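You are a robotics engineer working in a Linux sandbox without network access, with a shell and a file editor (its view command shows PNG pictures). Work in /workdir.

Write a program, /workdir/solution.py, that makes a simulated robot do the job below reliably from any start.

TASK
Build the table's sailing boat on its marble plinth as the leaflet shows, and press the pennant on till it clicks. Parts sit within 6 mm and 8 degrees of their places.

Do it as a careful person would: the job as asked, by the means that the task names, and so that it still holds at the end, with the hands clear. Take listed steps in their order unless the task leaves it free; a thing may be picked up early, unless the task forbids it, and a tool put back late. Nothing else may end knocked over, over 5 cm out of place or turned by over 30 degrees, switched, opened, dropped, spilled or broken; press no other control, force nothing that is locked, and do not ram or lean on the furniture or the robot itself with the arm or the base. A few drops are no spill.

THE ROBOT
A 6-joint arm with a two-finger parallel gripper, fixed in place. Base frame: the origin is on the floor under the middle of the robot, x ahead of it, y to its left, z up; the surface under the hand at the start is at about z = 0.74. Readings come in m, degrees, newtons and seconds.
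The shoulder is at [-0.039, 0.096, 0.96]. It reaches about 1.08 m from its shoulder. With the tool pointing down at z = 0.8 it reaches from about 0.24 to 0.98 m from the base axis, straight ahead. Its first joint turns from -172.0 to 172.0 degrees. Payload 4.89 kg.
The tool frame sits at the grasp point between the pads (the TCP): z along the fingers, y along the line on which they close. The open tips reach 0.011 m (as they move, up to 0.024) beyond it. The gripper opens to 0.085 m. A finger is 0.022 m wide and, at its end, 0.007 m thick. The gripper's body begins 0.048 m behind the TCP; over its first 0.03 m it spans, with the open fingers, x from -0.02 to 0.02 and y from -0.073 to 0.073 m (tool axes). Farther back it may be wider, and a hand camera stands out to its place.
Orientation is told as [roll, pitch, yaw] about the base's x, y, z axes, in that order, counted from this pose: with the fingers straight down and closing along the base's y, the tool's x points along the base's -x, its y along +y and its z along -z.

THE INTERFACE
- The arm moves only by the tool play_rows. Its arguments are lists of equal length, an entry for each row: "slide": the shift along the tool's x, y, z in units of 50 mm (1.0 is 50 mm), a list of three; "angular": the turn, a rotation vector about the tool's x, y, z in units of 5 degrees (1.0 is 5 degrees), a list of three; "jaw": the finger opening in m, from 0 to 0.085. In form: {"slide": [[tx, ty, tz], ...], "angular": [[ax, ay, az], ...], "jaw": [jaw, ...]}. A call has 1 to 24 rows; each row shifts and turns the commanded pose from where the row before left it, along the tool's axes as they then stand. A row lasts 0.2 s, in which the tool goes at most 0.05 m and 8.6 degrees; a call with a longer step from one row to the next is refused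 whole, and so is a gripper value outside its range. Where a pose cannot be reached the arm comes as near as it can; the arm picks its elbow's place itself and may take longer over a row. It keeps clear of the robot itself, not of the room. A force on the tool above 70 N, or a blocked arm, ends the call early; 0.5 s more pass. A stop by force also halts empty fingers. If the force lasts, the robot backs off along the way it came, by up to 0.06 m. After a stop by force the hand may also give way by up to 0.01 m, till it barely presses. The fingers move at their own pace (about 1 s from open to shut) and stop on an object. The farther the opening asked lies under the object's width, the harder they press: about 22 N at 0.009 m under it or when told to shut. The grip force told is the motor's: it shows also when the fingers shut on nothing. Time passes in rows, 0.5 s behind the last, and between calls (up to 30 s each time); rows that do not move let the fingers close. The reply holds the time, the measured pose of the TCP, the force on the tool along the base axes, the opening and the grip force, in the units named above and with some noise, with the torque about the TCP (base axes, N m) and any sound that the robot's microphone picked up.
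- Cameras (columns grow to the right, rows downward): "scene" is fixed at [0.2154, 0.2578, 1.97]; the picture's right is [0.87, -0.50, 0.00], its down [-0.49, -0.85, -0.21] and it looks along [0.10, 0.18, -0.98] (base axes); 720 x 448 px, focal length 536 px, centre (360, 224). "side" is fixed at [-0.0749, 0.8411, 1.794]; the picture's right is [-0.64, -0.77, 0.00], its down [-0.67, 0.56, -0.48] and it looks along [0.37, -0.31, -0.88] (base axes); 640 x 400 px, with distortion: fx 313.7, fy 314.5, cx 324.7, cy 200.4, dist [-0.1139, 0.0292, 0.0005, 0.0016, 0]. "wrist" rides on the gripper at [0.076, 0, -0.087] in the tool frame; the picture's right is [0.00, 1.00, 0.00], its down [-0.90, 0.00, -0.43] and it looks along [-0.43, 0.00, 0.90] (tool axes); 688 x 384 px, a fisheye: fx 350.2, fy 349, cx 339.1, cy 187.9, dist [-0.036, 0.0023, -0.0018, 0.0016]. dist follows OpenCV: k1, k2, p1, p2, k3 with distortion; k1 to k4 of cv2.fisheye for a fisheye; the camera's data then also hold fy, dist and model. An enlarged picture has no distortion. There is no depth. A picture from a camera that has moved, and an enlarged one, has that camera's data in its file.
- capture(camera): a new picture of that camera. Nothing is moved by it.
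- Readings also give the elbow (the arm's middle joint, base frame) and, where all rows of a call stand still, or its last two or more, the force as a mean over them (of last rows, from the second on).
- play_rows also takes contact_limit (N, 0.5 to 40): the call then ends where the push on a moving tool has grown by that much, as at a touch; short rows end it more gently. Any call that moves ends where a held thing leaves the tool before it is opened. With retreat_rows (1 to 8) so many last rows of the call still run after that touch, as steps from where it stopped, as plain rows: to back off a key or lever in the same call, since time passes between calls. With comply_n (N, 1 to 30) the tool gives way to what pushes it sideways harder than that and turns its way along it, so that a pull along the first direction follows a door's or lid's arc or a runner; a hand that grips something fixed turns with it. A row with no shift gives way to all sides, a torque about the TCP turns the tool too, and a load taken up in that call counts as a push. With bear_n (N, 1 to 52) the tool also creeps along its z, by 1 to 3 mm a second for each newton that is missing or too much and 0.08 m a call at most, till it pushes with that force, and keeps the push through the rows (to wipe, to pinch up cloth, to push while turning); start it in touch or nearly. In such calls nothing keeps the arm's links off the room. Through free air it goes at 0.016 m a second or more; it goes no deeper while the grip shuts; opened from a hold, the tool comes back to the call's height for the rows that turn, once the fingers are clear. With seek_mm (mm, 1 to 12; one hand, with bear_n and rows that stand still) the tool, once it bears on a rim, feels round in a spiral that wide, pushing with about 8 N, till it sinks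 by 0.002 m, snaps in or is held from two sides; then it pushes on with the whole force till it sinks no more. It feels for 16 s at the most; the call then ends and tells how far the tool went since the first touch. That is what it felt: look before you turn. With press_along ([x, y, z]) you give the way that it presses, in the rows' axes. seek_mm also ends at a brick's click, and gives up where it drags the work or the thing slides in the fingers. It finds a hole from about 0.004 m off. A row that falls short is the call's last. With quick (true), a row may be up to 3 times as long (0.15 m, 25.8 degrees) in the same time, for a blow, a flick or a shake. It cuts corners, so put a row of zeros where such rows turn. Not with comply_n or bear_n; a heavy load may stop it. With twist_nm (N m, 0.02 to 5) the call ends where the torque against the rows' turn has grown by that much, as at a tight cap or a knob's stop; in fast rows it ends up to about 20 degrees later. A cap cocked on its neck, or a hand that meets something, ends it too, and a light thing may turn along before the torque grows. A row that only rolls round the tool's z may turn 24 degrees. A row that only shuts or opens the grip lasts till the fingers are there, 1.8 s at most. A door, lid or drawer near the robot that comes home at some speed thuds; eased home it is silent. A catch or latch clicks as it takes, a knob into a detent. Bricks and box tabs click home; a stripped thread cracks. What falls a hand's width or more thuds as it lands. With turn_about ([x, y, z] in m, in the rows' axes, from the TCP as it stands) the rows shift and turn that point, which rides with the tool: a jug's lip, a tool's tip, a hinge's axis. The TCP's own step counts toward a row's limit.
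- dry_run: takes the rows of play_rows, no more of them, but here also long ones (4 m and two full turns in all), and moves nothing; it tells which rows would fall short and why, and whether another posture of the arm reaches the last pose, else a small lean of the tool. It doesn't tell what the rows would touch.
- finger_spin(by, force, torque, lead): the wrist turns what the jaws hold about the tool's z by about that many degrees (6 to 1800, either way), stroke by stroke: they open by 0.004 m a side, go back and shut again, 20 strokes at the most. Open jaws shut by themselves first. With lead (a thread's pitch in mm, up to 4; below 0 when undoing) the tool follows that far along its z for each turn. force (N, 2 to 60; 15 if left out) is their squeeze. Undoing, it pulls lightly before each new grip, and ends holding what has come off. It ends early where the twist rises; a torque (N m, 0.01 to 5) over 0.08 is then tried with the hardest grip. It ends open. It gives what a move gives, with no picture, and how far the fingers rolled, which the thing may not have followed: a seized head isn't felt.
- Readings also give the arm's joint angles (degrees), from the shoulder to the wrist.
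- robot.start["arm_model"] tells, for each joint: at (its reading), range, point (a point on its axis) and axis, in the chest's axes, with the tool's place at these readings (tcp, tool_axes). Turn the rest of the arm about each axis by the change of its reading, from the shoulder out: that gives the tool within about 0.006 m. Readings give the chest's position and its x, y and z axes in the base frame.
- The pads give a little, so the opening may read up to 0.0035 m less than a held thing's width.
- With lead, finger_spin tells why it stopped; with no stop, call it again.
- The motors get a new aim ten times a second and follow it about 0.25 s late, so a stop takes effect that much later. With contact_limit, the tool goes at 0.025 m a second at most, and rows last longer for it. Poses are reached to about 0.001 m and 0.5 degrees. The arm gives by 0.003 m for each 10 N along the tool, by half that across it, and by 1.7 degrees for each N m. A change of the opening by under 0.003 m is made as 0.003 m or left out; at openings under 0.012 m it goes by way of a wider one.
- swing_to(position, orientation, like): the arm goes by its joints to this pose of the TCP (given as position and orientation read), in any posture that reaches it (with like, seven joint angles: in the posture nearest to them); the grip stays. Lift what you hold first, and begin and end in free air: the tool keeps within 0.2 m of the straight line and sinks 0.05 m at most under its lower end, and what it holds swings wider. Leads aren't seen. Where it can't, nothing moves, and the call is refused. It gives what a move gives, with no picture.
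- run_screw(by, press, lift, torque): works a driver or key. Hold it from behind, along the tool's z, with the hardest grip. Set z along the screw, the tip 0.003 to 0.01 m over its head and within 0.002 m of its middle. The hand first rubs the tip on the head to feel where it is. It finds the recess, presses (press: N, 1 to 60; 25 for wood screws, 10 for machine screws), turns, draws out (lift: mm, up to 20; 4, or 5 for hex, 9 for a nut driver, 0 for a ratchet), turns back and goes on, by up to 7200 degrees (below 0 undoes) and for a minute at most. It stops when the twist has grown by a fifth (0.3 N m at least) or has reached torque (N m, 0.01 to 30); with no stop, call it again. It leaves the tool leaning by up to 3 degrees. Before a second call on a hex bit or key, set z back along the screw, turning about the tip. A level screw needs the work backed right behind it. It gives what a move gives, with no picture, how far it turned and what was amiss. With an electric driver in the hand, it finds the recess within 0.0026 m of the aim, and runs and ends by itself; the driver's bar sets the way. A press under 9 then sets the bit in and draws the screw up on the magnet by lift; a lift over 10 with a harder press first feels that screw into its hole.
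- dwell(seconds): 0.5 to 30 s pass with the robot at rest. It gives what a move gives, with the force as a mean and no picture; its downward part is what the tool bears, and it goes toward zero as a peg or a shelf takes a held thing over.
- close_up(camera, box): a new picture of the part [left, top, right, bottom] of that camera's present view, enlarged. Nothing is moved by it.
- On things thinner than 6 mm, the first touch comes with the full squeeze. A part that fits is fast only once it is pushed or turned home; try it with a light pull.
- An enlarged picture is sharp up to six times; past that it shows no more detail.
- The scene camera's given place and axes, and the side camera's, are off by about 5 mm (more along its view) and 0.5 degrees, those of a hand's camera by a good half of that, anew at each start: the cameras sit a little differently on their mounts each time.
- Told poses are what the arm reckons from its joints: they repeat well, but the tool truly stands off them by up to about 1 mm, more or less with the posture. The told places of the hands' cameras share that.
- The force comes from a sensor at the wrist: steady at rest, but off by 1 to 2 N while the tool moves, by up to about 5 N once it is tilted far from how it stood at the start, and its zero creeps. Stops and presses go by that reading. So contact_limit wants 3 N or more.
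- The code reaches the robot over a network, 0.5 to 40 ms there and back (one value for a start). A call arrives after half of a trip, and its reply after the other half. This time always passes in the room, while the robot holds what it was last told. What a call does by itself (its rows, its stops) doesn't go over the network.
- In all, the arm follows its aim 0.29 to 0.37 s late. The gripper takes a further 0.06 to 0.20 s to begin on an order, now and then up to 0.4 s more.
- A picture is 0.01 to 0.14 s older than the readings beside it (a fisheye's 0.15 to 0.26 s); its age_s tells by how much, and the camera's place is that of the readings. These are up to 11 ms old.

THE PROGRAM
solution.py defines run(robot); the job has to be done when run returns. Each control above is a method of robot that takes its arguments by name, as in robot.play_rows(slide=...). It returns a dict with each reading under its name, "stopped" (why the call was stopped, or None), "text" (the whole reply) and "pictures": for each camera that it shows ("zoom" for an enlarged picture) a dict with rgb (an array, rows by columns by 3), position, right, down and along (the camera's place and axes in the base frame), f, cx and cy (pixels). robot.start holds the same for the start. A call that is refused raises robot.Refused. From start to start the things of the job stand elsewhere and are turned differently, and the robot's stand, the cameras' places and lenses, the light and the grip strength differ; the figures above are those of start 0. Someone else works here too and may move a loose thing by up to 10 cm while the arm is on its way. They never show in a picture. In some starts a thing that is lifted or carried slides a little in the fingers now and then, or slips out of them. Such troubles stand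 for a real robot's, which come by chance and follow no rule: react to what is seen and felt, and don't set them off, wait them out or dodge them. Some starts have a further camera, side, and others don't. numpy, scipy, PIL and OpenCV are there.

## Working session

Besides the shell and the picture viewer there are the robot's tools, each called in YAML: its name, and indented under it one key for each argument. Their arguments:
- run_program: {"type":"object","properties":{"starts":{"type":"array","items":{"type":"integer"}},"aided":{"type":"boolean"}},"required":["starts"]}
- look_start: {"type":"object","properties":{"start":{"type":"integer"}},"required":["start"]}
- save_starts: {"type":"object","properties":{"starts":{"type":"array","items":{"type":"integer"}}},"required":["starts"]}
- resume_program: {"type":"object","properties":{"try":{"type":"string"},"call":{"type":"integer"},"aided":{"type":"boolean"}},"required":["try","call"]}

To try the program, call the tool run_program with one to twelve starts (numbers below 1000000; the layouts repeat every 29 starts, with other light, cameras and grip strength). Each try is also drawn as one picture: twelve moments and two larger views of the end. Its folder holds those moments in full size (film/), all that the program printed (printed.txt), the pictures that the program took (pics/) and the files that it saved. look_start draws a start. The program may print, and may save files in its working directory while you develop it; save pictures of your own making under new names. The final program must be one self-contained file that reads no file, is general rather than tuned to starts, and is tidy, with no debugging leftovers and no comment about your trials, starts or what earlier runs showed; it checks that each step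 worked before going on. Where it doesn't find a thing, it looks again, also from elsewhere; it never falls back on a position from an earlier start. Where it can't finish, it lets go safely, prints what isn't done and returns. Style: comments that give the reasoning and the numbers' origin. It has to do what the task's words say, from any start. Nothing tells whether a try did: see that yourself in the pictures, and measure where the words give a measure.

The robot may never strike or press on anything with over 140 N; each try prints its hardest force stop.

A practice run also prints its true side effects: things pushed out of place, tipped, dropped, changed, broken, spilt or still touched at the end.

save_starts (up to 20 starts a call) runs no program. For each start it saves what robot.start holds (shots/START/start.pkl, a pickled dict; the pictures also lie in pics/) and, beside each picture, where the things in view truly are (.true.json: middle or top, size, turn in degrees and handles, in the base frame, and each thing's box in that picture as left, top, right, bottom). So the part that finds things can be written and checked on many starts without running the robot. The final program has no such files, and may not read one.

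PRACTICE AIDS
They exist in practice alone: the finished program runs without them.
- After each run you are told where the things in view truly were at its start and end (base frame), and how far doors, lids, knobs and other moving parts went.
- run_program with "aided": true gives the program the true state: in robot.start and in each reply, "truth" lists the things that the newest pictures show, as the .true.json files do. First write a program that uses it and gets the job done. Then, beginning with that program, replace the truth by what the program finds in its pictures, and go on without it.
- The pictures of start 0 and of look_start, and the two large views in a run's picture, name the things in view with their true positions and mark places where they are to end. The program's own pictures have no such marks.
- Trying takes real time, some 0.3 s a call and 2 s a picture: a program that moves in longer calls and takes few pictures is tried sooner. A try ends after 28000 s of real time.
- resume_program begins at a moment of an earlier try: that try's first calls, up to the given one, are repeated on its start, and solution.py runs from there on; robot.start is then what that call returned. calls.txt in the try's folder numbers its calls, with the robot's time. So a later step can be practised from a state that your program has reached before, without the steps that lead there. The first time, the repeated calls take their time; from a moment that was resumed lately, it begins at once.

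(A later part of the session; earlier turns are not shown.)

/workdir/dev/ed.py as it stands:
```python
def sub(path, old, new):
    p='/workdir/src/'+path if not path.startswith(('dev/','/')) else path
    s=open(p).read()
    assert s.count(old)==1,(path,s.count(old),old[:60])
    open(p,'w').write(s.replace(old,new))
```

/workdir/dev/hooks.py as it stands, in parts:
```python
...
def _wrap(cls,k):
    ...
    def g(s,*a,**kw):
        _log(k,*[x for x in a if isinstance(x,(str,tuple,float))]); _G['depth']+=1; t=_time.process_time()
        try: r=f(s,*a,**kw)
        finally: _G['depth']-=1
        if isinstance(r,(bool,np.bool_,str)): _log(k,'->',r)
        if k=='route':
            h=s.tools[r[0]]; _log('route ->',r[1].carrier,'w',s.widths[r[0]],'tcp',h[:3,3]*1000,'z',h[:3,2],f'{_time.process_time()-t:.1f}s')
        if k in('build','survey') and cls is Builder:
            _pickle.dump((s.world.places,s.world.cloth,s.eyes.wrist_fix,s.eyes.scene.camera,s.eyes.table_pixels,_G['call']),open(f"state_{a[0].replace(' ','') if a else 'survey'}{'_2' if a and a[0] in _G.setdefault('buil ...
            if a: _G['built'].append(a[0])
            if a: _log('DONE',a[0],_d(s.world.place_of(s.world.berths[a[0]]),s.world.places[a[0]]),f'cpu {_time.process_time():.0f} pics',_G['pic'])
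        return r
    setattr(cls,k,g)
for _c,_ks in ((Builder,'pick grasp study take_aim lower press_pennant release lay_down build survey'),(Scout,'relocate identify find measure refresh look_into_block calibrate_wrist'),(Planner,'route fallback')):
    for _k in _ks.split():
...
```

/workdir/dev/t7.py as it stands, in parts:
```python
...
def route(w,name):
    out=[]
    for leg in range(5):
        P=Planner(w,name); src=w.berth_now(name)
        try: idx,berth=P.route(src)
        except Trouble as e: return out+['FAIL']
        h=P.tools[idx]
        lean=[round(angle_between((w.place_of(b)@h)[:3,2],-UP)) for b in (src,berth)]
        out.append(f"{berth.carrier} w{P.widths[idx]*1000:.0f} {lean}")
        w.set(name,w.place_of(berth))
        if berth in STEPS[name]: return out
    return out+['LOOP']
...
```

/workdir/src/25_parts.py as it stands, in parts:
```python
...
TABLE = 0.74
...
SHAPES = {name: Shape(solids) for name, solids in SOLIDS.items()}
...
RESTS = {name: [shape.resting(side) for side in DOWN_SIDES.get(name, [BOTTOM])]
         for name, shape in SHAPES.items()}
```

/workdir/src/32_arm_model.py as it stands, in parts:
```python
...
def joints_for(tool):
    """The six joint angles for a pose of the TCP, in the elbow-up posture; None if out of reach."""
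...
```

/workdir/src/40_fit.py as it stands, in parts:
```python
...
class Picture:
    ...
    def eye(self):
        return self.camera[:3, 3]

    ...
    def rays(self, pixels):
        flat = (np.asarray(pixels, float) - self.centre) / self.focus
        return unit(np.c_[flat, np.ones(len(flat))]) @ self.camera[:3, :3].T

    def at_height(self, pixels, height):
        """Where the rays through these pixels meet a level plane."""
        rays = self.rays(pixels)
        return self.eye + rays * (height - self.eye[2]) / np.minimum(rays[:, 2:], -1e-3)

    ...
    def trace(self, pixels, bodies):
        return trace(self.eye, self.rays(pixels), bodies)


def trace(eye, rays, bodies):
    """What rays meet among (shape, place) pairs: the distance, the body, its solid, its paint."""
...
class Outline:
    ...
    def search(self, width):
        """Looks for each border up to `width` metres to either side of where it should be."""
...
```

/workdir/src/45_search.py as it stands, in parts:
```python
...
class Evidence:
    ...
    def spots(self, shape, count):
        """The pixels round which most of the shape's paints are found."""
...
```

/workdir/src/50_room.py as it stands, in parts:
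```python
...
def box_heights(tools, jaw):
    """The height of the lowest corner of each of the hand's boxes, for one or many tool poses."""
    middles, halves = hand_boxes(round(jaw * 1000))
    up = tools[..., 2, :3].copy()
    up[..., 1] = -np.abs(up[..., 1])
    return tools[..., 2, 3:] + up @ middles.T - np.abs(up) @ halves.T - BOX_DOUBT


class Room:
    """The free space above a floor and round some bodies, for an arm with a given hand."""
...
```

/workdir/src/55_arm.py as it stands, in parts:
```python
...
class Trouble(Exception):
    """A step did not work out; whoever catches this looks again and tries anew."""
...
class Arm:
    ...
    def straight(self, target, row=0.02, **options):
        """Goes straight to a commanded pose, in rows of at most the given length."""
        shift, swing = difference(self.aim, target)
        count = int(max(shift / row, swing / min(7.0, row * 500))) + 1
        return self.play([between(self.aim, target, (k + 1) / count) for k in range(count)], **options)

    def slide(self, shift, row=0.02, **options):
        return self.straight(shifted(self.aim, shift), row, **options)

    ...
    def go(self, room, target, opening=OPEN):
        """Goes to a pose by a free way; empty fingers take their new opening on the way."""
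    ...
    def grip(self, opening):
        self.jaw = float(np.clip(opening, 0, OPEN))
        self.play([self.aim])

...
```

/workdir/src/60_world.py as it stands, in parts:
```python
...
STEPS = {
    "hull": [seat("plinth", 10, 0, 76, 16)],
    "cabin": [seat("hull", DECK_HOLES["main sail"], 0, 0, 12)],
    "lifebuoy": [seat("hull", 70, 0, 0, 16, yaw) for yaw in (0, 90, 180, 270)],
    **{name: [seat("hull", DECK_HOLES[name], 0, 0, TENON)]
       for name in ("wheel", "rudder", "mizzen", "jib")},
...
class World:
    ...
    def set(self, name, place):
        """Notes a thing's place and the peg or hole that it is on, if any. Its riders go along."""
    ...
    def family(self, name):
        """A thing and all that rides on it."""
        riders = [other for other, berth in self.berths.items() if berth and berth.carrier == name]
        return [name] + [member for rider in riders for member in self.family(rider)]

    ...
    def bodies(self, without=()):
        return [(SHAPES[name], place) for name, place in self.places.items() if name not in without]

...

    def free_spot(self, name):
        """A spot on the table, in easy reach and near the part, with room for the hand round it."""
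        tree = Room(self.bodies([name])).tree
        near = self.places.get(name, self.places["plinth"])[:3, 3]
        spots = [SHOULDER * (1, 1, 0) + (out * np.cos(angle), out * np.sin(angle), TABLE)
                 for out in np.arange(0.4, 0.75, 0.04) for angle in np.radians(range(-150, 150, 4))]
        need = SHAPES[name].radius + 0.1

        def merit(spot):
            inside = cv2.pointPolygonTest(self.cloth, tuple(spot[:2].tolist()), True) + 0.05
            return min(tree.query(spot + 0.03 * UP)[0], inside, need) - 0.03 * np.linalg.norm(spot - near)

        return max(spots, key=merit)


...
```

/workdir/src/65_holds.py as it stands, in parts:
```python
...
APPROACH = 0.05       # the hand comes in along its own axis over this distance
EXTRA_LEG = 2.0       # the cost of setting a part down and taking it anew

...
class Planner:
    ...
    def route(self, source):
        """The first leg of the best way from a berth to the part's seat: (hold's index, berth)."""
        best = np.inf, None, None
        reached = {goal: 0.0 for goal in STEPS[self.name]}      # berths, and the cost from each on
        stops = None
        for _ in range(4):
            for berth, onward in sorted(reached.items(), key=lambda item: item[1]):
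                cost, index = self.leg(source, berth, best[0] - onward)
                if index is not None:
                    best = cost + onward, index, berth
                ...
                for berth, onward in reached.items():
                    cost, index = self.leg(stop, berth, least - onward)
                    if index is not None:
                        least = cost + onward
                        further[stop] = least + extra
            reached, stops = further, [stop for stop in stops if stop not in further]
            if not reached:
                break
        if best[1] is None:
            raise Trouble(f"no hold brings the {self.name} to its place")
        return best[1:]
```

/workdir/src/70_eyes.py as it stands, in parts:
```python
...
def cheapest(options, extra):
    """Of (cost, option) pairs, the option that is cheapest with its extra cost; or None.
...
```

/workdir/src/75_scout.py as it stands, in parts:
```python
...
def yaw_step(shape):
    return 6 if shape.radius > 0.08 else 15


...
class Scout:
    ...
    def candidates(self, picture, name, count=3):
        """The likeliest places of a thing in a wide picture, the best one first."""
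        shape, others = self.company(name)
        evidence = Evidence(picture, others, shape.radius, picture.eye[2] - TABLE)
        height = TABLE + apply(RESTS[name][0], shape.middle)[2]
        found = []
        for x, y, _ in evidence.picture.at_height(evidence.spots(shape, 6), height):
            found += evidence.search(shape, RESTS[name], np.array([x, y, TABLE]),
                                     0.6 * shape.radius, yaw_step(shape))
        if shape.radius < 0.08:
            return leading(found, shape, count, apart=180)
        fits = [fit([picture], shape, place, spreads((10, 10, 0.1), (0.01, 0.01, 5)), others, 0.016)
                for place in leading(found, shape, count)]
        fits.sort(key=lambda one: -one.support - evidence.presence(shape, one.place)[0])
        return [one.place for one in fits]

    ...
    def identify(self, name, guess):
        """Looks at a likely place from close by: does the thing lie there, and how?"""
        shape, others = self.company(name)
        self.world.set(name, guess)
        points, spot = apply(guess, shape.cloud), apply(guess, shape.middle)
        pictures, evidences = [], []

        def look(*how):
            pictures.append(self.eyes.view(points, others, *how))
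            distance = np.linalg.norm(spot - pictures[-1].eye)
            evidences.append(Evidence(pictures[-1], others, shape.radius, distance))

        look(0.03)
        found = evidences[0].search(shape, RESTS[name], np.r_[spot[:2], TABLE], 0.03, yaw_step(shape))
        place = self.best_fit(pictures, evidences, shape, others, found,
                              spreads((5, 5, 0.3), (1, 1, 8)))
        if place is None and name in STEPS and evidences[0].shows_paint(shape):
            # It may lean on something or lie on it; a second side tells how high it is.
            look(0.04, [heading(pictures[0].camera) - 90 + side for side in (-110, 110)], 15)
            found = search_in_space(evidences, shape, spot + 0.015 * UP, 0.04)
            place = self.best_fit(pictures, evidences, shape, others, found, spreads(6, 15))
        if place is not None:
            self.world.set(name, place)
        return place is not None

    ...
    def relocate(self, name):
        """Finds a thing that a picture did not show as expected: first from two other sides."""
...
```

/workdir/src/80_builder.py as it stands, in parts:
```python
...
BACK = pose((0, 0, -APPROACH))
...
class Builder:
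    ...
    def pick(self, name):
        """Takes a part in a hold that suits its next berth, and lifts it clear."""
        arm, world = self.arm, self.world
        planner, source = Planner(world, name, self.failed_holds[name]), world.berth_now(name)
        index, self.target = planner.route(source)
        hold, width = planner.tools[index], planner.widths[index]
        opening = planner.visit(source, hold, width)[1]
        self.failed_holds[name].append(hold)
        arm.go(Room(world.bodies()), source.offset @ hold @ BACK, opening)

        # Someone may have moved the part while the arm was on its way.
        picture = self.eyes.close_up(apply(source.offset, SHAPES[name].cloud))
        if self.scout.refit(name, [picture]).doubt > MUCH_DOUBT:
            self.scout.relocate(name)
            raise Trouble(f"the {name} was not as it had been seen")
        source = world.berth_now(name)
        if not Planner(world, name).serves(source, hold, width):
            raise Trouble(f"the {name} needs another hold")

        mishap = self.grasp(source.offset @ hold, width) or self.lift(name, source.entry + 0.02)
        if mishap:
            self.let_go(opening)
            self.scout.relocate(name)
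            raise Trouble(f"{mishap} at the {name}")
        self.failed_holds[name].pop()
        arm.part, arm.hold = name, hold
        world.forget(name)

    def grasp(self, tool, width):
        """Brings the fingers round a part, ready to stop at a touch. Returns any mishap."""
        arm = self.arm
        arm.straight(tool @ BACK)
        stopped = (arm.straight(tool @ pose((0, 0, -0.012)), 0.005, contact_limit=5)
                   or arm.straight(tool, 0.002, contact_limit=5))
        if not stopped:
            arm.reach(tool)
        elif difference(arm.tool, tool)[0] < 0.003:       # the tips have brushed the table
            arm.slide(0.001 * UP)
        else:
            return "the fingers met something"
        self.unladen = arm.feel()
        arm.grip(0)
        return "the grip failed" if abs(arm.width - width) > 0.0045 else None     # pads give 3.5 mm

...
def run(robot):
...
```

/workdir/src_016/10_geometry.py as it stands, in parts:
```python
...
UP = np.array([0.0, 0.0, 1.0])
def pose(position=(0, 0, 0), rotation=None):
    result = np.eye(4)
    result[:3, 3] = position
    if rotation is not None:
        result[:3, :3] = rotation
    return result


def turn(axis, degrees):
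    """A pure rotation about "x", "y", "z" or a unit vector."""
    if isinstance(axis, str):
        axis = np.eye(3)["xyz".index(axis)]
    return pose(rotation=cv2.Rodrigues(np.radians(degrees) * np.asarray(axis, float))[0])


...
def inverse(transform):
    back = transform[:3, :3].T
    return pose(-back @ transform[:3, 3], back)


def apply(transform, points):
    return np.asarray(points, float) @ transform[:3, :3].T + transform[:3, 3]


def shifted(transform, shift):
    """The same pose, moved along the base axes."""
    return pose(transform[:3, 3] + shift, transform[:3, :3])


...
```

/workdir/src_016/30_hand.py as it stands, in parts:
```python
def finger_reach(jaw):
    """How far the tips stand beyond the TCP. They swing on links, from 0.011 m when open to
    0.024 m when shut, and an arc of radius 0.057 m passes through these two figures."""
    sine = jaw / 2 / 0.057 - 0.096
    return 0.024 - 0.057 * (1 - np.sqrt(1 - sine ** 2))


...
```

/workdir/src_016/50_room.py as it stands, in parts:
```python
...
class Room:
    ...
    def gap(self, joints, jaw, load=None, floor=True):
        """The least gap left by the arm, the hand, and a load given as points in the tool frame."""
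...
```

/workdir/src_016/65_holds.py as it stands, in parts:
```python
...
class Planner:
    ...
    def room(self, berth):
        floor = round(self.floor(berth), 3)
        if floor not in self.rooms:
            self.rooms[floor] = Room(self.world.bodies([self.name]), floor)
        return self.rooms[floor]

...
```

View /workdir/v/a.png

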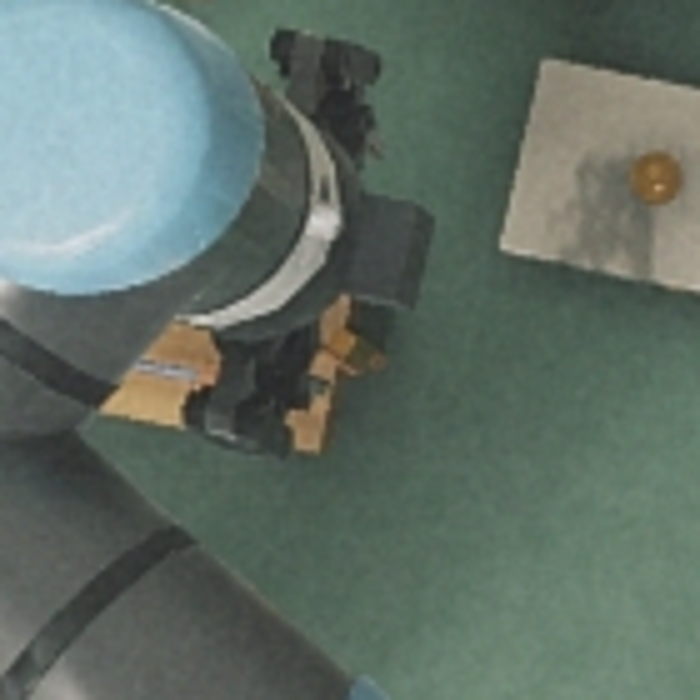

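```bash
cd /workdir/dev; cat > /tmp/e.py <<'E'
from ed import sub
sub('65_holds.py','''        """The first leg of the best way from a berth to the part's seat: (hold's index, berth)."""''',
'''        """The first leg of the best way from a berth to the seat: (hold's index, berth), or None."""''')
sub('65_holds.py','''        if best[1] is None:
            raise Trouble(f"no hold brings the {self.name} to its place")
        return best[1:]
''','''        return None if best[1] is None else best[1:]

    def shove(self):
        """How to push a loose part toward open table with shut fingers: (tool, shift), or None."""
        place, whole = self.world.places[self.name], Room(self.world.bodies())
        points, middle = apply(place, SHAPES[self.name].cloud), apply(place, SHAPES[self.name].middle)
        support = points[:, 2].min()
        upper = points[points[:, 2] > support + 0.003]
        options = []
        for yaw in range(0, 360, 20):
            way = turn("z", yaw)
            shift = SHOVE * way[:3, 0]
            gaps = [self.room.tree.query(upper + share * shift)[0].min() for share in (0.3, 0.6, 1)]
            if min(gaps) < 0.002 or self.world.on_cloth(middle + shift) < 0.04:
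                continue
            ahead, aside, _ = apply(inverse(way), points - middle).T
            behind = ahead[np.abs(aside) < 0.01].min() - 0.011
            for back, roll, lean, flip in product((0.005, 0.015), (0, -30, 30), (0, -25, 25), (0, 180)):
                tool = (pose(middle) @ way @ pose((behind - back, 0, 0)) @ turn("x", 180 + roll)
                        @ turn("y", lean) @ turn("z", flip) @ pose((0, 0, -finger_reach(0))))
                tool = shifted(tool, (support + 0.003 - box_heights(tool, 0).min()) * UP)
                options.append((back + (abs(roll) + abs(lean)) / 3000 - min(gaps[-1], 0.06), (tool, shift)))

        def blocked(option):
            tool, shift = option
            checks = [(whole, tool @ pose((0, 0, -back))) for back in (0, 0.02, APPROACH)]
            checks += [(self.room, shifted(tool, share * shift)) for share in (0.3, 0.6, 1)]
            free = all((joints := joints_for(one)) is not None
                       and room.gap(joints, 0, support=support) > 0.002 for room, one in checks)
            return 0 if free else np.inf

        return cheapest(options, blocked)
''')
sub('65_holds.py','''EXTRA_LEG = 2.0 ''','''SHOVE = 0.05          # how far a part is pushed when no hold reaches it
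EXTRA_LEG = 2.0 ''')
sub('60_world.py','''    def free_spot(self, name):''','''    def on_cloth(self, point):
        """How far a point lies inside the table's outline."""
        return cv2.pointPolygonTest(self.cloth, tuple(point[:2].tolist()), True)

    def ground(self, point, without=()):
        """The point of the table, or of a thing on it, that lies right under a point."""
        fall = trace(point, -UP[None], self.bodies(without))[0][0]
        return point - min(fall, point[2] - TABLE) * UP

    def free_spot(self, name):''')
sub('60_world.py','''            inside = cv2.pointPolygonTest(self.cloth, tuple(spot[:2].tolist()), True) + 0.05
            return min(tree.query(spot + 0.03 * UP)[0], inside, need) - 0.03 * np.linalg.norm(spot - near)
''','''            room = min(tree.query(spot + 0.03 * UP)[0], self.on_cloth(spot) + 0.05, need)
            return room - 0.03 * np.linalg.norm(spot - near)
''')
sub('75_scout.py','''        height = TABLE + apply(RESTS[name][0], shape.middle)[2]
        found = []
        for x, y, _ in evidence.picture.at_height(evidence.spots(shape, 6), height):
            found += evidence.search(shape, RESTS[name], np.array([x, y, TABLE]),
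                                     0.6 * shape.radius, yaw_step(shape))
''','''        found = []
        for pixel in evidence.spots(shape, 6):
            # A part that has fallen may lie on top of whatever is known to stand there.
            reach = evidence.picture.trace([pixel], others if name in STEPS else [])[0][0]
            flat = max(TABLE, picture.eye[2] + reach * evidence.picture.rays([pixel])[0, 2])
            x, y, _ = evidence.picture.at_height([pixel], flat + apply(RESTS[name][0], shape.middle)[2])[0]
            found += evidence.search(shape, RESTS[name], np.array([x, y, flat]),
                                     0.6 * shape.radius, yaw_step(shape))
''')
sub('75_scout.py','''        found = evidences[0].search(shape, RESTS[name], np.r_[spot[:2], TABLE], 0.03, yaw_step(shape))
''','''        ground = self.world.ground(spot + 0.005 * UP, self.world.family(name))
        found = evidences[0].search(shape, RESTS[name], ground, 0.03, yaw_step(shape))
''')
sub('80_builder.py','''        index, self.target = planner.route(source)
''','''        route = planner.route(source)
        if route is None:
            self.shove(name, planner)
            raise Trouble(f"no hold reached the {name} where it lay")
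        index, self.target = route
''')
sub('80_builder.py','''    def grasp(self, tool, width):''','''    def shove(self, name, planner):
        """Pushes a part out of a tight spot, and looks how it lies then."""
        arm, world = self.arm, self.world
        plan = None if world.berths[name] else planner.shove()
        if plan:
            tool, shift = plan
            arm.go(Room(world.bodies()), tool @ BACK, 0)
            arm.grip(0)
            if not arm.straight(tool, 0.003, contact_limit=4):
                arm.slide(shift, 0.003, contact_limit=5)
                world.set(name, shifted(world.places[name], (arm.tool - tool)[:3, 3] * 0.8))
                arm.slide(-0.2 * shift)
            arm.straight(arm.aim @ BACK, 0.008)
        self.scout.relocate(name)

    def grasp(self, tool, width):''')
sub('/workdir/dev/hooks.py',"if k=='route':","if k=='route' and r:")
sub('/workdir/dev/hooks.py',"'pick grasp study","'pick shove grasp study")
sub('/workdir/dev/t7.py',"""        try: idx,berth=P.route(src)
        except Trouble as e: return out+['FAIL']
""","""        r=P.route(src)
        if r is None: return out+['FAIL', 'shove' if P.shove() else 'no shove']
        idx,berth=r
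""")
sub('/workdir/dev/t6.py',"except Trouble as e:","except TypeError as e:")
E
PYTHONPATH=. python /tmp/e.py; python t7.py 5 pennant | head -4; cd ..; ./build.sh dev
```

```text
pennant 0 [-0. -0. -1.] ['main sail w15 [0, 0]'] 0.1s
pennant 0 [-0. -0. -1.] ['main sail w15 [0, 0]'] 0.0s
pennant 1 [-0. -0.  1.] ['FAIL', 'shove'] 0.6s
pennant 1 [-0. -0.  1.] ['FAIL', 'shove'] 0.6s
Traceback (most recent call last):
  File "/workdir/dev/t7.py", line 27, in <module>
    print(name,k,np.round(-rest[2,:3],2),r,f'{time.process_time()-t:.1f}s',flush=True)
    ~~~~~^^^^^^^^^^^^^^^^^^^^^^^^^^^^^^^^^^^^^^^^^^^^^^^^^^^^^^^^^^^^^^^^^^^^^^^^^^^^^
BrokenPipeError: [Errno 32] Broken pipe
Exception ignored on flushing sys.stdout:
BrokenPipeError: [Errno 32] Broken pipe
```

run_program:
  starts: [2,3,4,5]
  aided: true

```text
start 2: the program ran to its end; ended at 964 s after 577 calls; force stops 0; side effects: none; picture: runs/018_start2/film.png
truly, at the start (base frame, m): boat hull middle [0.504, 0.626, 0.771], turned 142.0 degrees; blue cabin middle [0.855, 0.225, 0.75], turned -46.0 degrees; red lifebuoy middle [0.095, 0.646, 0.745], turned 3.0 degrees; steering wheel middle [0.0, 0.766, 0.748], turned -171.0 degrees; boat rudder middle [0.392, 0.204, 0.746], turned 153.0 degrees; blue mizzen sail middle [0.204, 0.7, 0.816], turned -48.0 degrees; orange jib sail middle [0.653, 0.332, 0.83], turned -41.0 degrees; white main sail middle [0.242, 0.762, 0.846], turned -48.0 degrees; red pennant middle [0.633, 0.257, 0.781], turned -41.0 degrees; fittings block middle [0.624, 0.311, 0.76], turned -41.0 degrees
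truly, at the end (base frame, m): boat hull middle [0.435, 0.491, 0.801], turned -45.0 degrees; blue cabin middle [0.43, 0.496, 0.826], turned -46.0 degrees; red lifebuoy middle [0.483, 0.441, 0.822], turned -46.0 degrees; steering wheel middle [0.385, 0.541, 0.825], turned -45.0 degrees; boat rudder middle [0.32, 0.608, 0.81], turned -45.0 degrees; blue mizzen sail middle [0.343, 0.585, 0.861], turned -45.0 degrees; orange jib sail middle [0.492, 0.434, 0.876], turned -45.0 degrees; white main sail middle [0.411, 0.516, 0.892], turned -45.0 degrees; red pennant middle [0.429, 0.498, 0.991], turned -46.0 degrees
fit#368 wheel q=0.10 d=0.75 moved [-0.09  0.03 -0.01] [0.08 0.05 0.13] err [ 0.09  0.21 11.11]
[554   932]  fit#369 wheel q=0.16 d=0.63 moved [-0.08  0.24  0.35] [ 0.05  0.3  -0.38] err [ 0.29  0.35 -3.52]
[554   932]  fit#370 wheel q=0.13 d=0.77 moved [0.02 0.4  0.43] [-0.39  0.72 -0.01] err [ 0.56  0.39 17.58]
[554   932] measure -> False
[554   932] relocate wheel
[554   932]  measure wheel 0.008
[560   941]   fit#371 wheel q=0.75 d=0.30 moved [-0.3  -0.14 -1.4 ] [-0.83 -0.23 -0.65] err [-0.06  0.38 -0.29]
[560   941]  measure -> True
[560   941] build wheel
[560   941] DONE wheel [ 0.14 -0.6  -1.17] [-0.39 -1.36  0.03] cpu 106 pics 100
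[560   941] measure rudder
[563   944]  fit#372 rudder q=0.97 d=0.01 moved [-1.44  0.08 -1.98] [-0.1  -0.2   0.18] err [-0.5   1.33 -0.87]
[563   944] measure -> True
[563   944] build rudder
[563   944] DONE rudder [-0.59  0.76 -0.61] [-0.05 -2.21 -0.05] cpu 106 pics 101
[563   944] measure mizzen
[566   946]  fit#373 mizzen q=0.98 d=0.01 moved [-0.71  0.9  -2.58] [-0.78  0.12  0.01] err [-0.5   1.13 -0.55]
[566   946] measure -> True
[566   946] build mizzen
[566   946] DONE mizzen [-0.43  0.39 -1.51] [-0.29 -2.66  0.15] cpu 107 pics 102
[566   946] measure jib
[570   955]  fit#374 jib q=0.38 d=0.78 moved [-0.17  0.59  3.66] [-0.68 -1.01  2.34] err [-0.43  2.33  5.54]
[570   955]  fit#375 jib q=0.47 d=0.64 moved [-0.36 -0.25  2.3 ] [ 0.6  -0.88  1.  ] err [-1.55  1.29  9.27]
[570   955]  fit#376 jib q=0.47 d=0.64 moved [-0.01 -0.65 -2.06] [ 1.08 -0.39  0.99] err [-1.56 -0.08 10.19]
[570   955]  fit#377 jib q=0.84 d=0.25 moved [ 0.55 -0.82  1.83] [ 1.05 -0.39  0.69] err [-1.19 -0.35 -0.91]
[570   955] measure -> True
[570   955] build jib
[570   955] DONE jib [-0.12 -0.81 -0.53] [ 0.35 -2.04  0.12] cpu 107 pics 103
[570   955] measure main sail
[573   958]  fit#378 main sail q=0.96 d=0.03 moved [ 1.21 -0.27 -2.52] [0.52 0.7  0.43] err [-0.6  -0.14 -0.3 ]
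[573   958] measure -> True
[573   958] build main sail
[573   958] DONE main sail [ 0.11  0.2  -0.92] [ 0.62 -2.27  0.1 ] cpu 107 pics 104
[573   958] measure pennant
[576   960]  fit#379 pennant q=0.91 d=0.18 moved [-1.21 -0.24 -1.02] [ 0.33 -0.81 -0.66] err [ 0.27 -0.99 -0.76]
[576   960] measure -> True
[576   960] build pennant
[576   960] DONE pennant [-0.15  0.38 -0.38] [-0.01 -0.41 -0.98] cpu 107 pics 105
The boat is built, and its pennant has clicked.
[577   964] aim off [2.7 0.3] [-27.3   2.7  95.   97.9  89.8 -38.8]
[577   964] end cpu 107.398791791 pics 105

start 3: the program ran to its end; ended at 532 s after 277 calls; force stops 0; side effects: none; picture: runs/018_start3/film.png
truly, at the start (base frame, m): boat hull middle [0.371, 0.826, 0.771], turned 24.0 degrees; blue cabin middle [0.803, 0.624, 0.75], turned -55.0 degrees; red lifebuoy middle [0.043, 0.718, 0.745], turned -152.0 degrees; steering wheel middle [0.174, 0.539, 0.771], turned 67.0 degrees; boat rudder middle [0.441, 0.551, 0.746], turned -42.0 degrees; blue mizzen sail middle [0.111, 0.512, 0.816], turned 1.0 degrees; orange jib sail middle [0.636, 0.614, 0.83], turned -1.0 degrees; white main sail middle [0.09, 0.582, 0.846], turned 1.0 degrees; red pennant middle [0.669, 0.543, 0.781], turned -1.0 degrees; sail block middle [0.081, 0.547, 0.755], turned 1.0 degrees; marble plinth middle [0.35, 0.655, 0.763], turned 0.0 degrees
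truly, at the end (base frame, m): boat hull middle [0.36, 0.655, 0.801], turned 0.0 degrees; blue cabin middle [0.353, 0.656, 0.826], turned 0.0 degrees; red lifebuoy middle [0.431, 0.655, 0.822], turned 90.0 degrees; steering wheel middle [0.306, 0.472, 0.75], turned 61.0 degrees; boat rudder middle [0.441, 0.551, 0.746], turned -42.0 degrees; blue mizzen sail middle [0.111, 0.512, 0.816], turned 1.0 degrees; orange jib sail middle [0.636, 0.614, 0.83], turned -1.0 degrees; white main sail middle [0.09, 0.582, 0.846], turned 1.0 degrees; red pennant middle [0.669, 0.543, 0.781], turned -1.0 degrees
0316
[268   505]   aim off [2.56 0.47] [ 59.9  22.2 115.4 136.1  80.8  -7.1]
[269   506]   feel [ 0.3   0.55 -0.21] [170.8 534.9 822.1] 0.0316
[269   506]  take_aim 0.35
Trying again, as there is no free way for the arm.
[269   506]  take_aim 0.35
Trying again, as there is no free way for the arm.
[269   506]  take_aim 0.35
Trying again, as there is no free way for the arm.
[269   506]  take_aim 0.35
Trying again, as there is no free way for the arm.
[269   506]  take_aim 0.35
Trying again, as there is no free way for the arm.
[269   506]  take_aim 0.35
Trying again, as there is no free way for the arm.
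[269   506]  take_aim 0.35
Trying again, as there is no free way for the arm.
[269   506]  take_aim 0.35
Trying again, as there is no free way for the arm.
[269   506]  take_aim 0.35
Trying again, as there is no free way for the arm.
[269   506]  take_aim 0.35
Trying again, as there is no free way for the arm.
[269   506]  take_aim 0.35
Trying again, as there is no free way for the arm.
[269   506]  take_aim 0.35
Trying again, as there is no free way for the arm.
[269   506]  take_aim 0.35
Trying again, as there is no free way for the arm.
[269   506]  take_aim 0.35
Trying again, as there is no free way for the arm.
Not done, as the wheel would not go in its place. Not in place: wheel, rudder, mizzen, jib, main sail, pennant.
[269   506] lay_down
[271   522]  . 24 3.5 [304.8 457.6 800.3] F [0.2, 0.2, 0.8] w 0.0316 stopped in row 22: the force on the tool changed by as much as was asked; the commanded pose now lies on the row's line, as far along as the tool got
[273   526]  identify wheel
[276   528]   fit#228 wheel q=0.90 d=0.13 moved [-1.06  0.81  0.26] [ 1.93  1.68 -0.46] err [-0.33  2.4  -0.47]
[276   528]   presence whee 0.55/1.0
[276   528]   fit#229 wheel q=0.45 d=0.63 moved [-0.02  0.97  0.28] [ 4.28 -0.14  0.22] err [ 0.28  3.58 -2.47]
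[276   528]   presence whee 0.47/1.0
[276   528]   fit#230 wheel q=0.31 d=0.66 moved [-0.    0.95  0.73] [ 5.08  0.08 -0.11] err [-1.18  1.74 -2.09]
[276   528]   presence whee 0.47/1.0
[276   528]   fit#231 wheel q=0.28 d=0.70 moved [-0.59  0.06 -0.1 ] [ 0.15  0.9  -0.16] err [-0.58  1.    2.17]
[276   528]   presence whee 0.41/1.0
[276   528]   fit#232 wheel q=0.24 d=0.72 moved [-0.57 -0.49 -0.45] [ 3.44 -3.93  0.06] err [ 0.62  2.9  -0.6 ]
[276   528]  presence whee 0.41/1.0
[276   528]  identify -> True
[277   532] aim off [3.13 0.42] [-10.4   3.2  94.7  98.   90.  -13.4]
[277   532] end cpu 106.10610644 pics 65

start 4: the program ran to its end; ended at 788 s after 512 calls; force stops 0; side effects: none; picture: runs/018_start4/film.png
truly, at the start (base frame, m): boat hull middle [0.464, 0.728, 0.771], turned -55.0 degrees; blue cabin middle [0.865, 0.27, 0.75], turned -171.0 degrees; red lifebuoy middle [0.06, 0.758, 0.745], turned -61.0 degrees; steering wheel middle [0.343, 0.504, 0.748], turned 60.0 degrees; boat rudder middle [0.748, 0.149, 0.746], turned 147.0 degrees; blue mizzen sail middle [0.221, 0.542, 0.816], turned -43.0 degrees; orange jib sail middle [0.689, 0.358, 0.83], turned -49.0 degrees; white main sail middle [0.254, 0.607, 0.846], turned -43.0 degrees; red pennant middle [0.659, 0.287, 0.781], turned -49.0 degrees; fittings block middle [0.657, 0.342, 0.76], turned -49.0 degrees; marble plinth middle [0.463, 0.534, 0.763], turned -45.0 degrees
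truly, at the end (base frame, m): boat hull middle [0.47, 0.527, 0.801], turned -45.0 degrees; blue cabin middle [0.465, 0.532, 0.826], turned -45.0 degrees; red lifebuoy middle [0.521, 0.478, 0.822], turned 45.0 degrees; steering wheel middle [0.42, 0.577, 0.825], turned -45.0 degrees; boat rudder middle [0.353, 0.643, 0.81], turned -45.0 degrees; blue mizzen sail middle [0.376, 0.62, 0.861], turned -45.0 degrees; orange jib sail middle [0.528, 0.471, 0.876], turned -45.0 degrees; white main sail middle [0.445, 0.552, 0.892], turned -45.0 degrees; red pennant middle [0.464, 0.533, 0.991], turned -44.0 degrees
8 -0.03] [0.   0.01 0.6 ] err [ 0.92 -0.11 15.46]
[487   757] measure -> True
[487   757] build hull
[487   757] DONE hull [-0.56  0.89  0.61] [-0.1   0.03  0.18] cpu 77 pics 81
[487   757] measure cabin
[490   761]  fit#149 cabin q=0.91 d=0.20 moved [-0.17  0.25 -0.22] [ 0.09 -0.06  0.15] err [ 0.49 -0.08  0.33]
[490   761] measure -> True
[490   761] build cabin
[490   761] DONE cabin [-0.37 -0.68 -0.08] [ 0.29 -0.1   0.25] cpu 78 pics 82
[490   761] measure lifebuoy
[493   765]  fit#150 lifebuoy q=0.79 d=0.18 moved [ 1.18 -0.61 -0.56] [0.51 0.35 0.01] err [ 0.75 -1.73  1.05]
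[493   765] measure -> True
[493   765] build lifebuoy
[493   765] DONE lifebuoy [ 1.73 -0.38  1.35] [0.74 0.17 0.14] cpu 78 pics 83
[493   765] measure wheel
[496   768]  fit#151 wheel q=0.89 d=0.07 moved [-0.48 -0.67 -0.4 ] [ 0.45 -0.24 -0.17] err [1.11 0.11 0.55]
[496   768] measure -> True
[496   768] build wheel
[496   768] DONE wheel [-0.42 -0.17 -0.09] [ 0.32 -2.45 -0.18] cpu 78 pics 84
[496   768] measure rudder
[499   773]  fit#152 rudder q=0.97 d=0.03 moved [-0.12 -1.94 -0.42] [-0.35  0.3   0.45] err [ 0.89 -0.24 -0.14]
[499   773] measure -> True
[499   773] build rudder
[499   773] DONE rudder [-0.97 -1.17  0.5 ] [-0.11 -2.05  0.21] cpu 78 pics 85
[499   773] measure mizzen
[502   775]  fit#153 mizzen q=0.98 d=0.00 moved [ 0.33 -0.81 -0.5 ] [ 0.26 -0.22 -0.14] err [ 0.53 -0.77  1.05]
[502   775] measure -> True
[502   775] build mizzen
[502   775] DONE mizzen [-0.62 -1.27  0.5 ] [ 0.77 -2.78  0.07] cpu 79 pics 86
[502   775] measure jib
[505   780]  fit#154 jib q=0.94 d=0.13 moved [ 0.04 -0.52 -0.81] [ 0.42 -0.05 -0.14] err [ 0.04 -1.15  0.06]
[505   780] measure -> True
[505   780] build jib
[505   780] DONE jib [-0.35 -0.13  0.22] [ 0.39 -2.01  0.07] cpu 79 pics 87
[505   780] measure main sail
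[508   782]  fit#155 main sail q=0.97 d=0.02 moved [ 0.43 -0.69 -0.54] [ 0.05  0.11 -0.02] err [ 1.28 -1.06  0.6 ]
[508   782] measure -> True
[508   782] build main sail
[508   782] DONE main sail [-0.19 -0.85  0.07] [ 0.06 -2.27  0.04] cpu 79 pics 88
[508   782] measure pennant
[511   784]  fit#156 pennant q=0.90 d=0.21 moved [-0.3  -0.47 -1.12] [-0.19  0.27 -0.71] err [ 0.75 -0.52  0.49]
[511   784] measure -> True
[511   784] build pennant
[511   784] DONE pennant [-0.44  0.02 -0.1 ] [-0.01 -0.35 -0.07] cpu 79 pics 89
The boat is built, and its pennant has clicked.
[512   788] aim off [2.16 0.36] [ 98.1   2.9  95.2  98.   90.1 -38. ]
[512   788] end cpu 79.272381259 pics 89

start 5: the program ran to its end; ended at 825 s after 522 calls; force stops 0; side effects: none; picture: runs/018_start5/film.png
truly, at the start (base frame, m): boat hull middle [0.495, 0.59, 0.771], turned 125.0 degrees; blue cabin middle [0.576, 0.096, 0.75], turned 139.0 degrees; red lifebuoy middle [0.331, 0.332, 0.745], turned 89.0 degrees; steering wheel middle [0.195, 0.552, 0.748], turned -60.0 degrees; boat rudder middle [0.831, 0.253, 0.746], turned 42.0 degrees; blue mizzen sail middle [0.251, 0.584, 0.816], turned -46.0 degrees; orange jib sail middle [0.656, 0.322, 0.83], turned -12.0 degrees; white main sail middle [0.288, 0.647, 0.846], turned -46.0 degrees; red pennant middle [0.675, 0.247, 0.781], turned -12.0 degrees; fittings block middle [0.64, 0.29, 0.76], turned -12.0 degrees
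truly, at the end (base frame, m): boat hull middle [0.435, 0.421, 0.801], turned -45.0 degrees; blue cabin middle [0.43, 0.426, 0.826], turned -45.0 degrees; red lifebuoy middle [0.484, 0.371, 0.822], turned -135.0 degrees; steering wheel middle [0.385, 0.471, 0.825], turned -45.0 degrees; boat rudder middle [0.32, 0.538, 0.81], turned -45.0 degrees; blue mizzen sail middle [0.342, 0.514, 0.861], turned -45.0 degrees; orange jib sail middle [0.492, 0.364, 0.876], turned -45.0 degrees; white main sail middle [0.411, 0.446, 0.892], turned -45.0 degrees; red pennant middle [0.43, 0.428, 0.991], turned -45.0 degrees
0.02] [-0.   -0.01  0.19] err [ 0.37 -0.25 15.55]
[497   794] measure -> True
[497   794] build hull
[497   794] DONE hull [0.24 0.09 0.99] [ 0.05 -0.01 -0.46] cpu 69 pics 74
[497   794] measure cabin
[500   797]  fit#128 cabin q=0.86 d=0.12 moved [-0.17  0.57 -0.9 ] [ 0.01 -0.04 -0.14] err [ 0.54 -0.15 -0.08]
[500   797] measure -> True
[500   797] build cabin
[500   797] DONE cabin [-0.12  0.16 -0.59] [ 0.14 -0.01 -0.15] cpu 70 pics 75
[500   797] measure lifebuoy
[503   802]  fit#129 lifebuoy q=0.81 d=0.15 moved [ 1.57  0.12 -0.4 ] [0.5  0.51 0.01] err [ 0.98 -1.26  0.63]
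[503   802] measure -> True
[503   802] build lifebuoy
[503   802] DONE lifebuoy [ 1.01 -0.19  0.72] [ 0.65  0.43 -0.14] cpu 70 pics 76
[503   802] measure wheel
[506   805]  fit#130 wheel q=0.92 d=0.03 moved [ 0.09 -0.22 -0.75] [ 0.32 -0.12 -0.13] err [ 0.99 -0.08  0.36]
[506   805] measure -> True
[506   805] build wheel
[506   805] DONE wheel [-0.4  -0.01 -0.28] [ 0.17 -1.1  -0.12] cpu 70 pics 77
[506   805] measure rudder
[509   810]  fit#131 rudder q=0.98 d=0.00 moved [ 0.33 -0.78 -0.79] [-0.12  0.09  0.34] err [ 0.01 -0.56 -0.51]
[509   810] measure -> True
[509   810] build rudder
[509   810] DONE rudder [-0.5  -0.4   0.37] [-0.12 -2.09  0.31] cpu 71 pics 78
[509   810] measure mizzen
[512   812]  fit#132 mizzen q=0.98 d=0.00 moved [ 0.09 -0.26 -1.08] [ 0.07 -0.03  0.13] err [0.6  0.18 0.35]
[512   812] measure -> True
[512   812] build mizzen
[512   812] DONE mizzen [-0.55 -0.33 -0.21] [ 0.37 -2.44  0.13] cpu 71 pics 79
[512   812] measure jib
[515   817]  fit#133 jib q=0.97 d=0.02 moved [ 0.13  0.2  -1.74] [-0.09 -0.04 -0.04] err [ 0.2  -1.62  0.08]
[515   817] measure -> True
[515   817] build jib
[515   817] DONE jib [ 0.03  0.34 -0.18] [ 0.5  -1.67  0.16] cpu 71 pics 80
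[515   817] measure main sail
[518   819]  fit#134 main sail q=0.97 d=0.02 moved [ 0.27 -0.46 -0.67] [-0.45  0.17 -0.01] err [ 0.75 -0.58  0.28]
[518   819] measure -> True
[518   819] build main sail
[518   819] DONE main sail [ 0.02 -0.04 -0.31] [-0.43 -2.21  0.05] cpu 71 pics 81
[518   819] measure pennant
[521   822]  fit#135 pennant q=0.89 d=0.21 moved [-0.5  -0.68 -1.56] [ 0.31 -0.67 -0.09] err [ 1.04 -0.59 -0.07]
[521   822] measure -> True
[521   822] build pennant
[521   822] DONE pennant [-0.1   0.34 -0.35] [ 0.03 -0.43 -0.19] cpu 71 pics 82
The boat is built, and its pennant has clicked.
[522   825] aim off [2.77 0.5 ] [-31.4   3.1  95.2  98.3  89.5 -46. ]
[522   825] end cpu 71.438327176 pics 82
```

View /workdir/runs/018_start4/film.png

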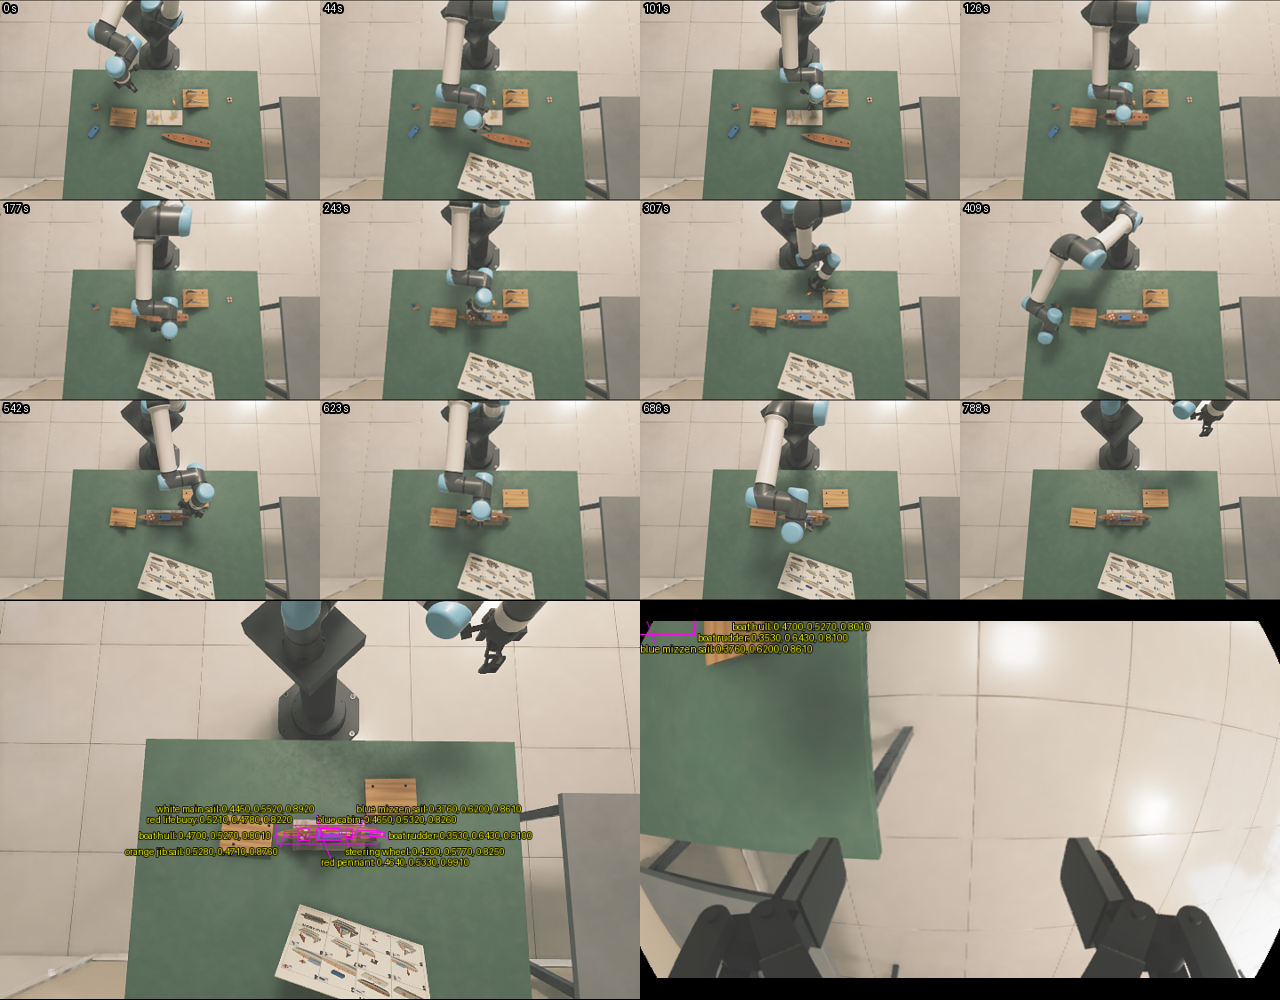

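```bash
cd /workdir; cat > sm.sh <<'E'
#!/bin/bash
# sm.sh run... : short story of a run
for r in "$@"; do echo "=== $r"; grep -a "Trying again\|Looking again\|Not done\|is built\|-> False\|heard\|relocate\|lay_down\|study$\|shove\|Traceback\|Error\|LONG\|find \|stays" runs/$r/printed.txt | grep -av "^\[ *[0-9]* *[0-9]*\]  find " | sed 's/stopped in row \([0-9]*\): the force on the tool changed.*/TOUCH \1/; s/; the commanded pose.*//' | cut -c1-140 | uniq -c | sed 's/^ *1 //'; done
E
chmod +x sm.sh; ./sm.sh 018_start{2,3,4,5}
```

```text
=== 018_start2
Trying again, as the hull has slipped out of the fingers.
[ 86   166]   relocate plinth
[ 93   183]  take_aim -> False
[ 93   183]  study
[177   300]  take_aim -> False
[177   300]  study
[184   311]  take_aim -> False
[184   311]  study
[319   525]  take_aim -> False
[319   525]  study
[357   584]  take_aim -> False
[357   584]  study
[397   650]  take_aim -> False
[397   650]  study
[404   668]  take_aim -> False
[404   668]  study
[411   688]  take_aim -> False
[411   688]  study
[418   706]  take_aim -> False
[418   706]  study
[455   770]  lower -> False
[455   770]  study
[505   856]  take_aim -> False
[505   856]  study
[537   905]  . 2  [ 440.8  487.3 1026. ] F [-0.4, 0.7, 13.0] w 0.0 heard: snap
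[554   932] measure -> False
[554   932] relocate wheel
The boat is built, and its pennant has clicked.
=== 018_start3
[ 40    88]   identify -> False
[ 43    91]   identify -> False
[ 50   108]   identify -> False
[ 60   130]   identify -> False
[ 66   142]   identify -> False
[ 76   167]   identify -> False
[ 86   184]   find wheel
[ 92   198]    identify -> False
[ 96   208]    identify -> False
[ 99   210]    identify -> False
[108   226]    identify -> False
[114   238]    identify -> False
[118   250]    identify -> False
[224   412]   find wheel
[228   422]    identify -> False
[235   438]    identify -> False
[241   451]    identify -> False
[247   463]    identify -> False
     14 Trying again, as there is no free way for the arm.
Not done, as the wheel would not go in its place. Not in place: wheel, rudder, mizzen, jib, main sail, pennant.
[269   506] lay_down
=== 018_start4
Trying again, as the wheel has slipped out of the fingers.
[188   324]  take_aim -> False
[188   324]  study
[195   336]  take_aim -> False
[195   336]  study
[202   347]  take_aim -> False
[202   347]  study
[209   358]  take_aim -> False
[209   358]  study
[248   416]  take_aim -> False
[248   416]  study
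[395   636]   measure -> False
[395   636]   relocate main sail
[480   746]  . 2  [ 476.2  522.6 1026.5] F [-0.6, 1.1, 16.3] w 0.0 heard: snap
The boat is built, and its pennant has clicked.
=== 018_start5
[105   186]  take_aim -> False
[105   186]  study
[331   541]  take_aim -> False
[331   541]  study
[490   783]  . 2  [ 442.4  416.5 1026.6] F [-0.6, 0.7, 14.4] w 0.0 heard: snap
The boat is built, and its pennant has clicked.
```

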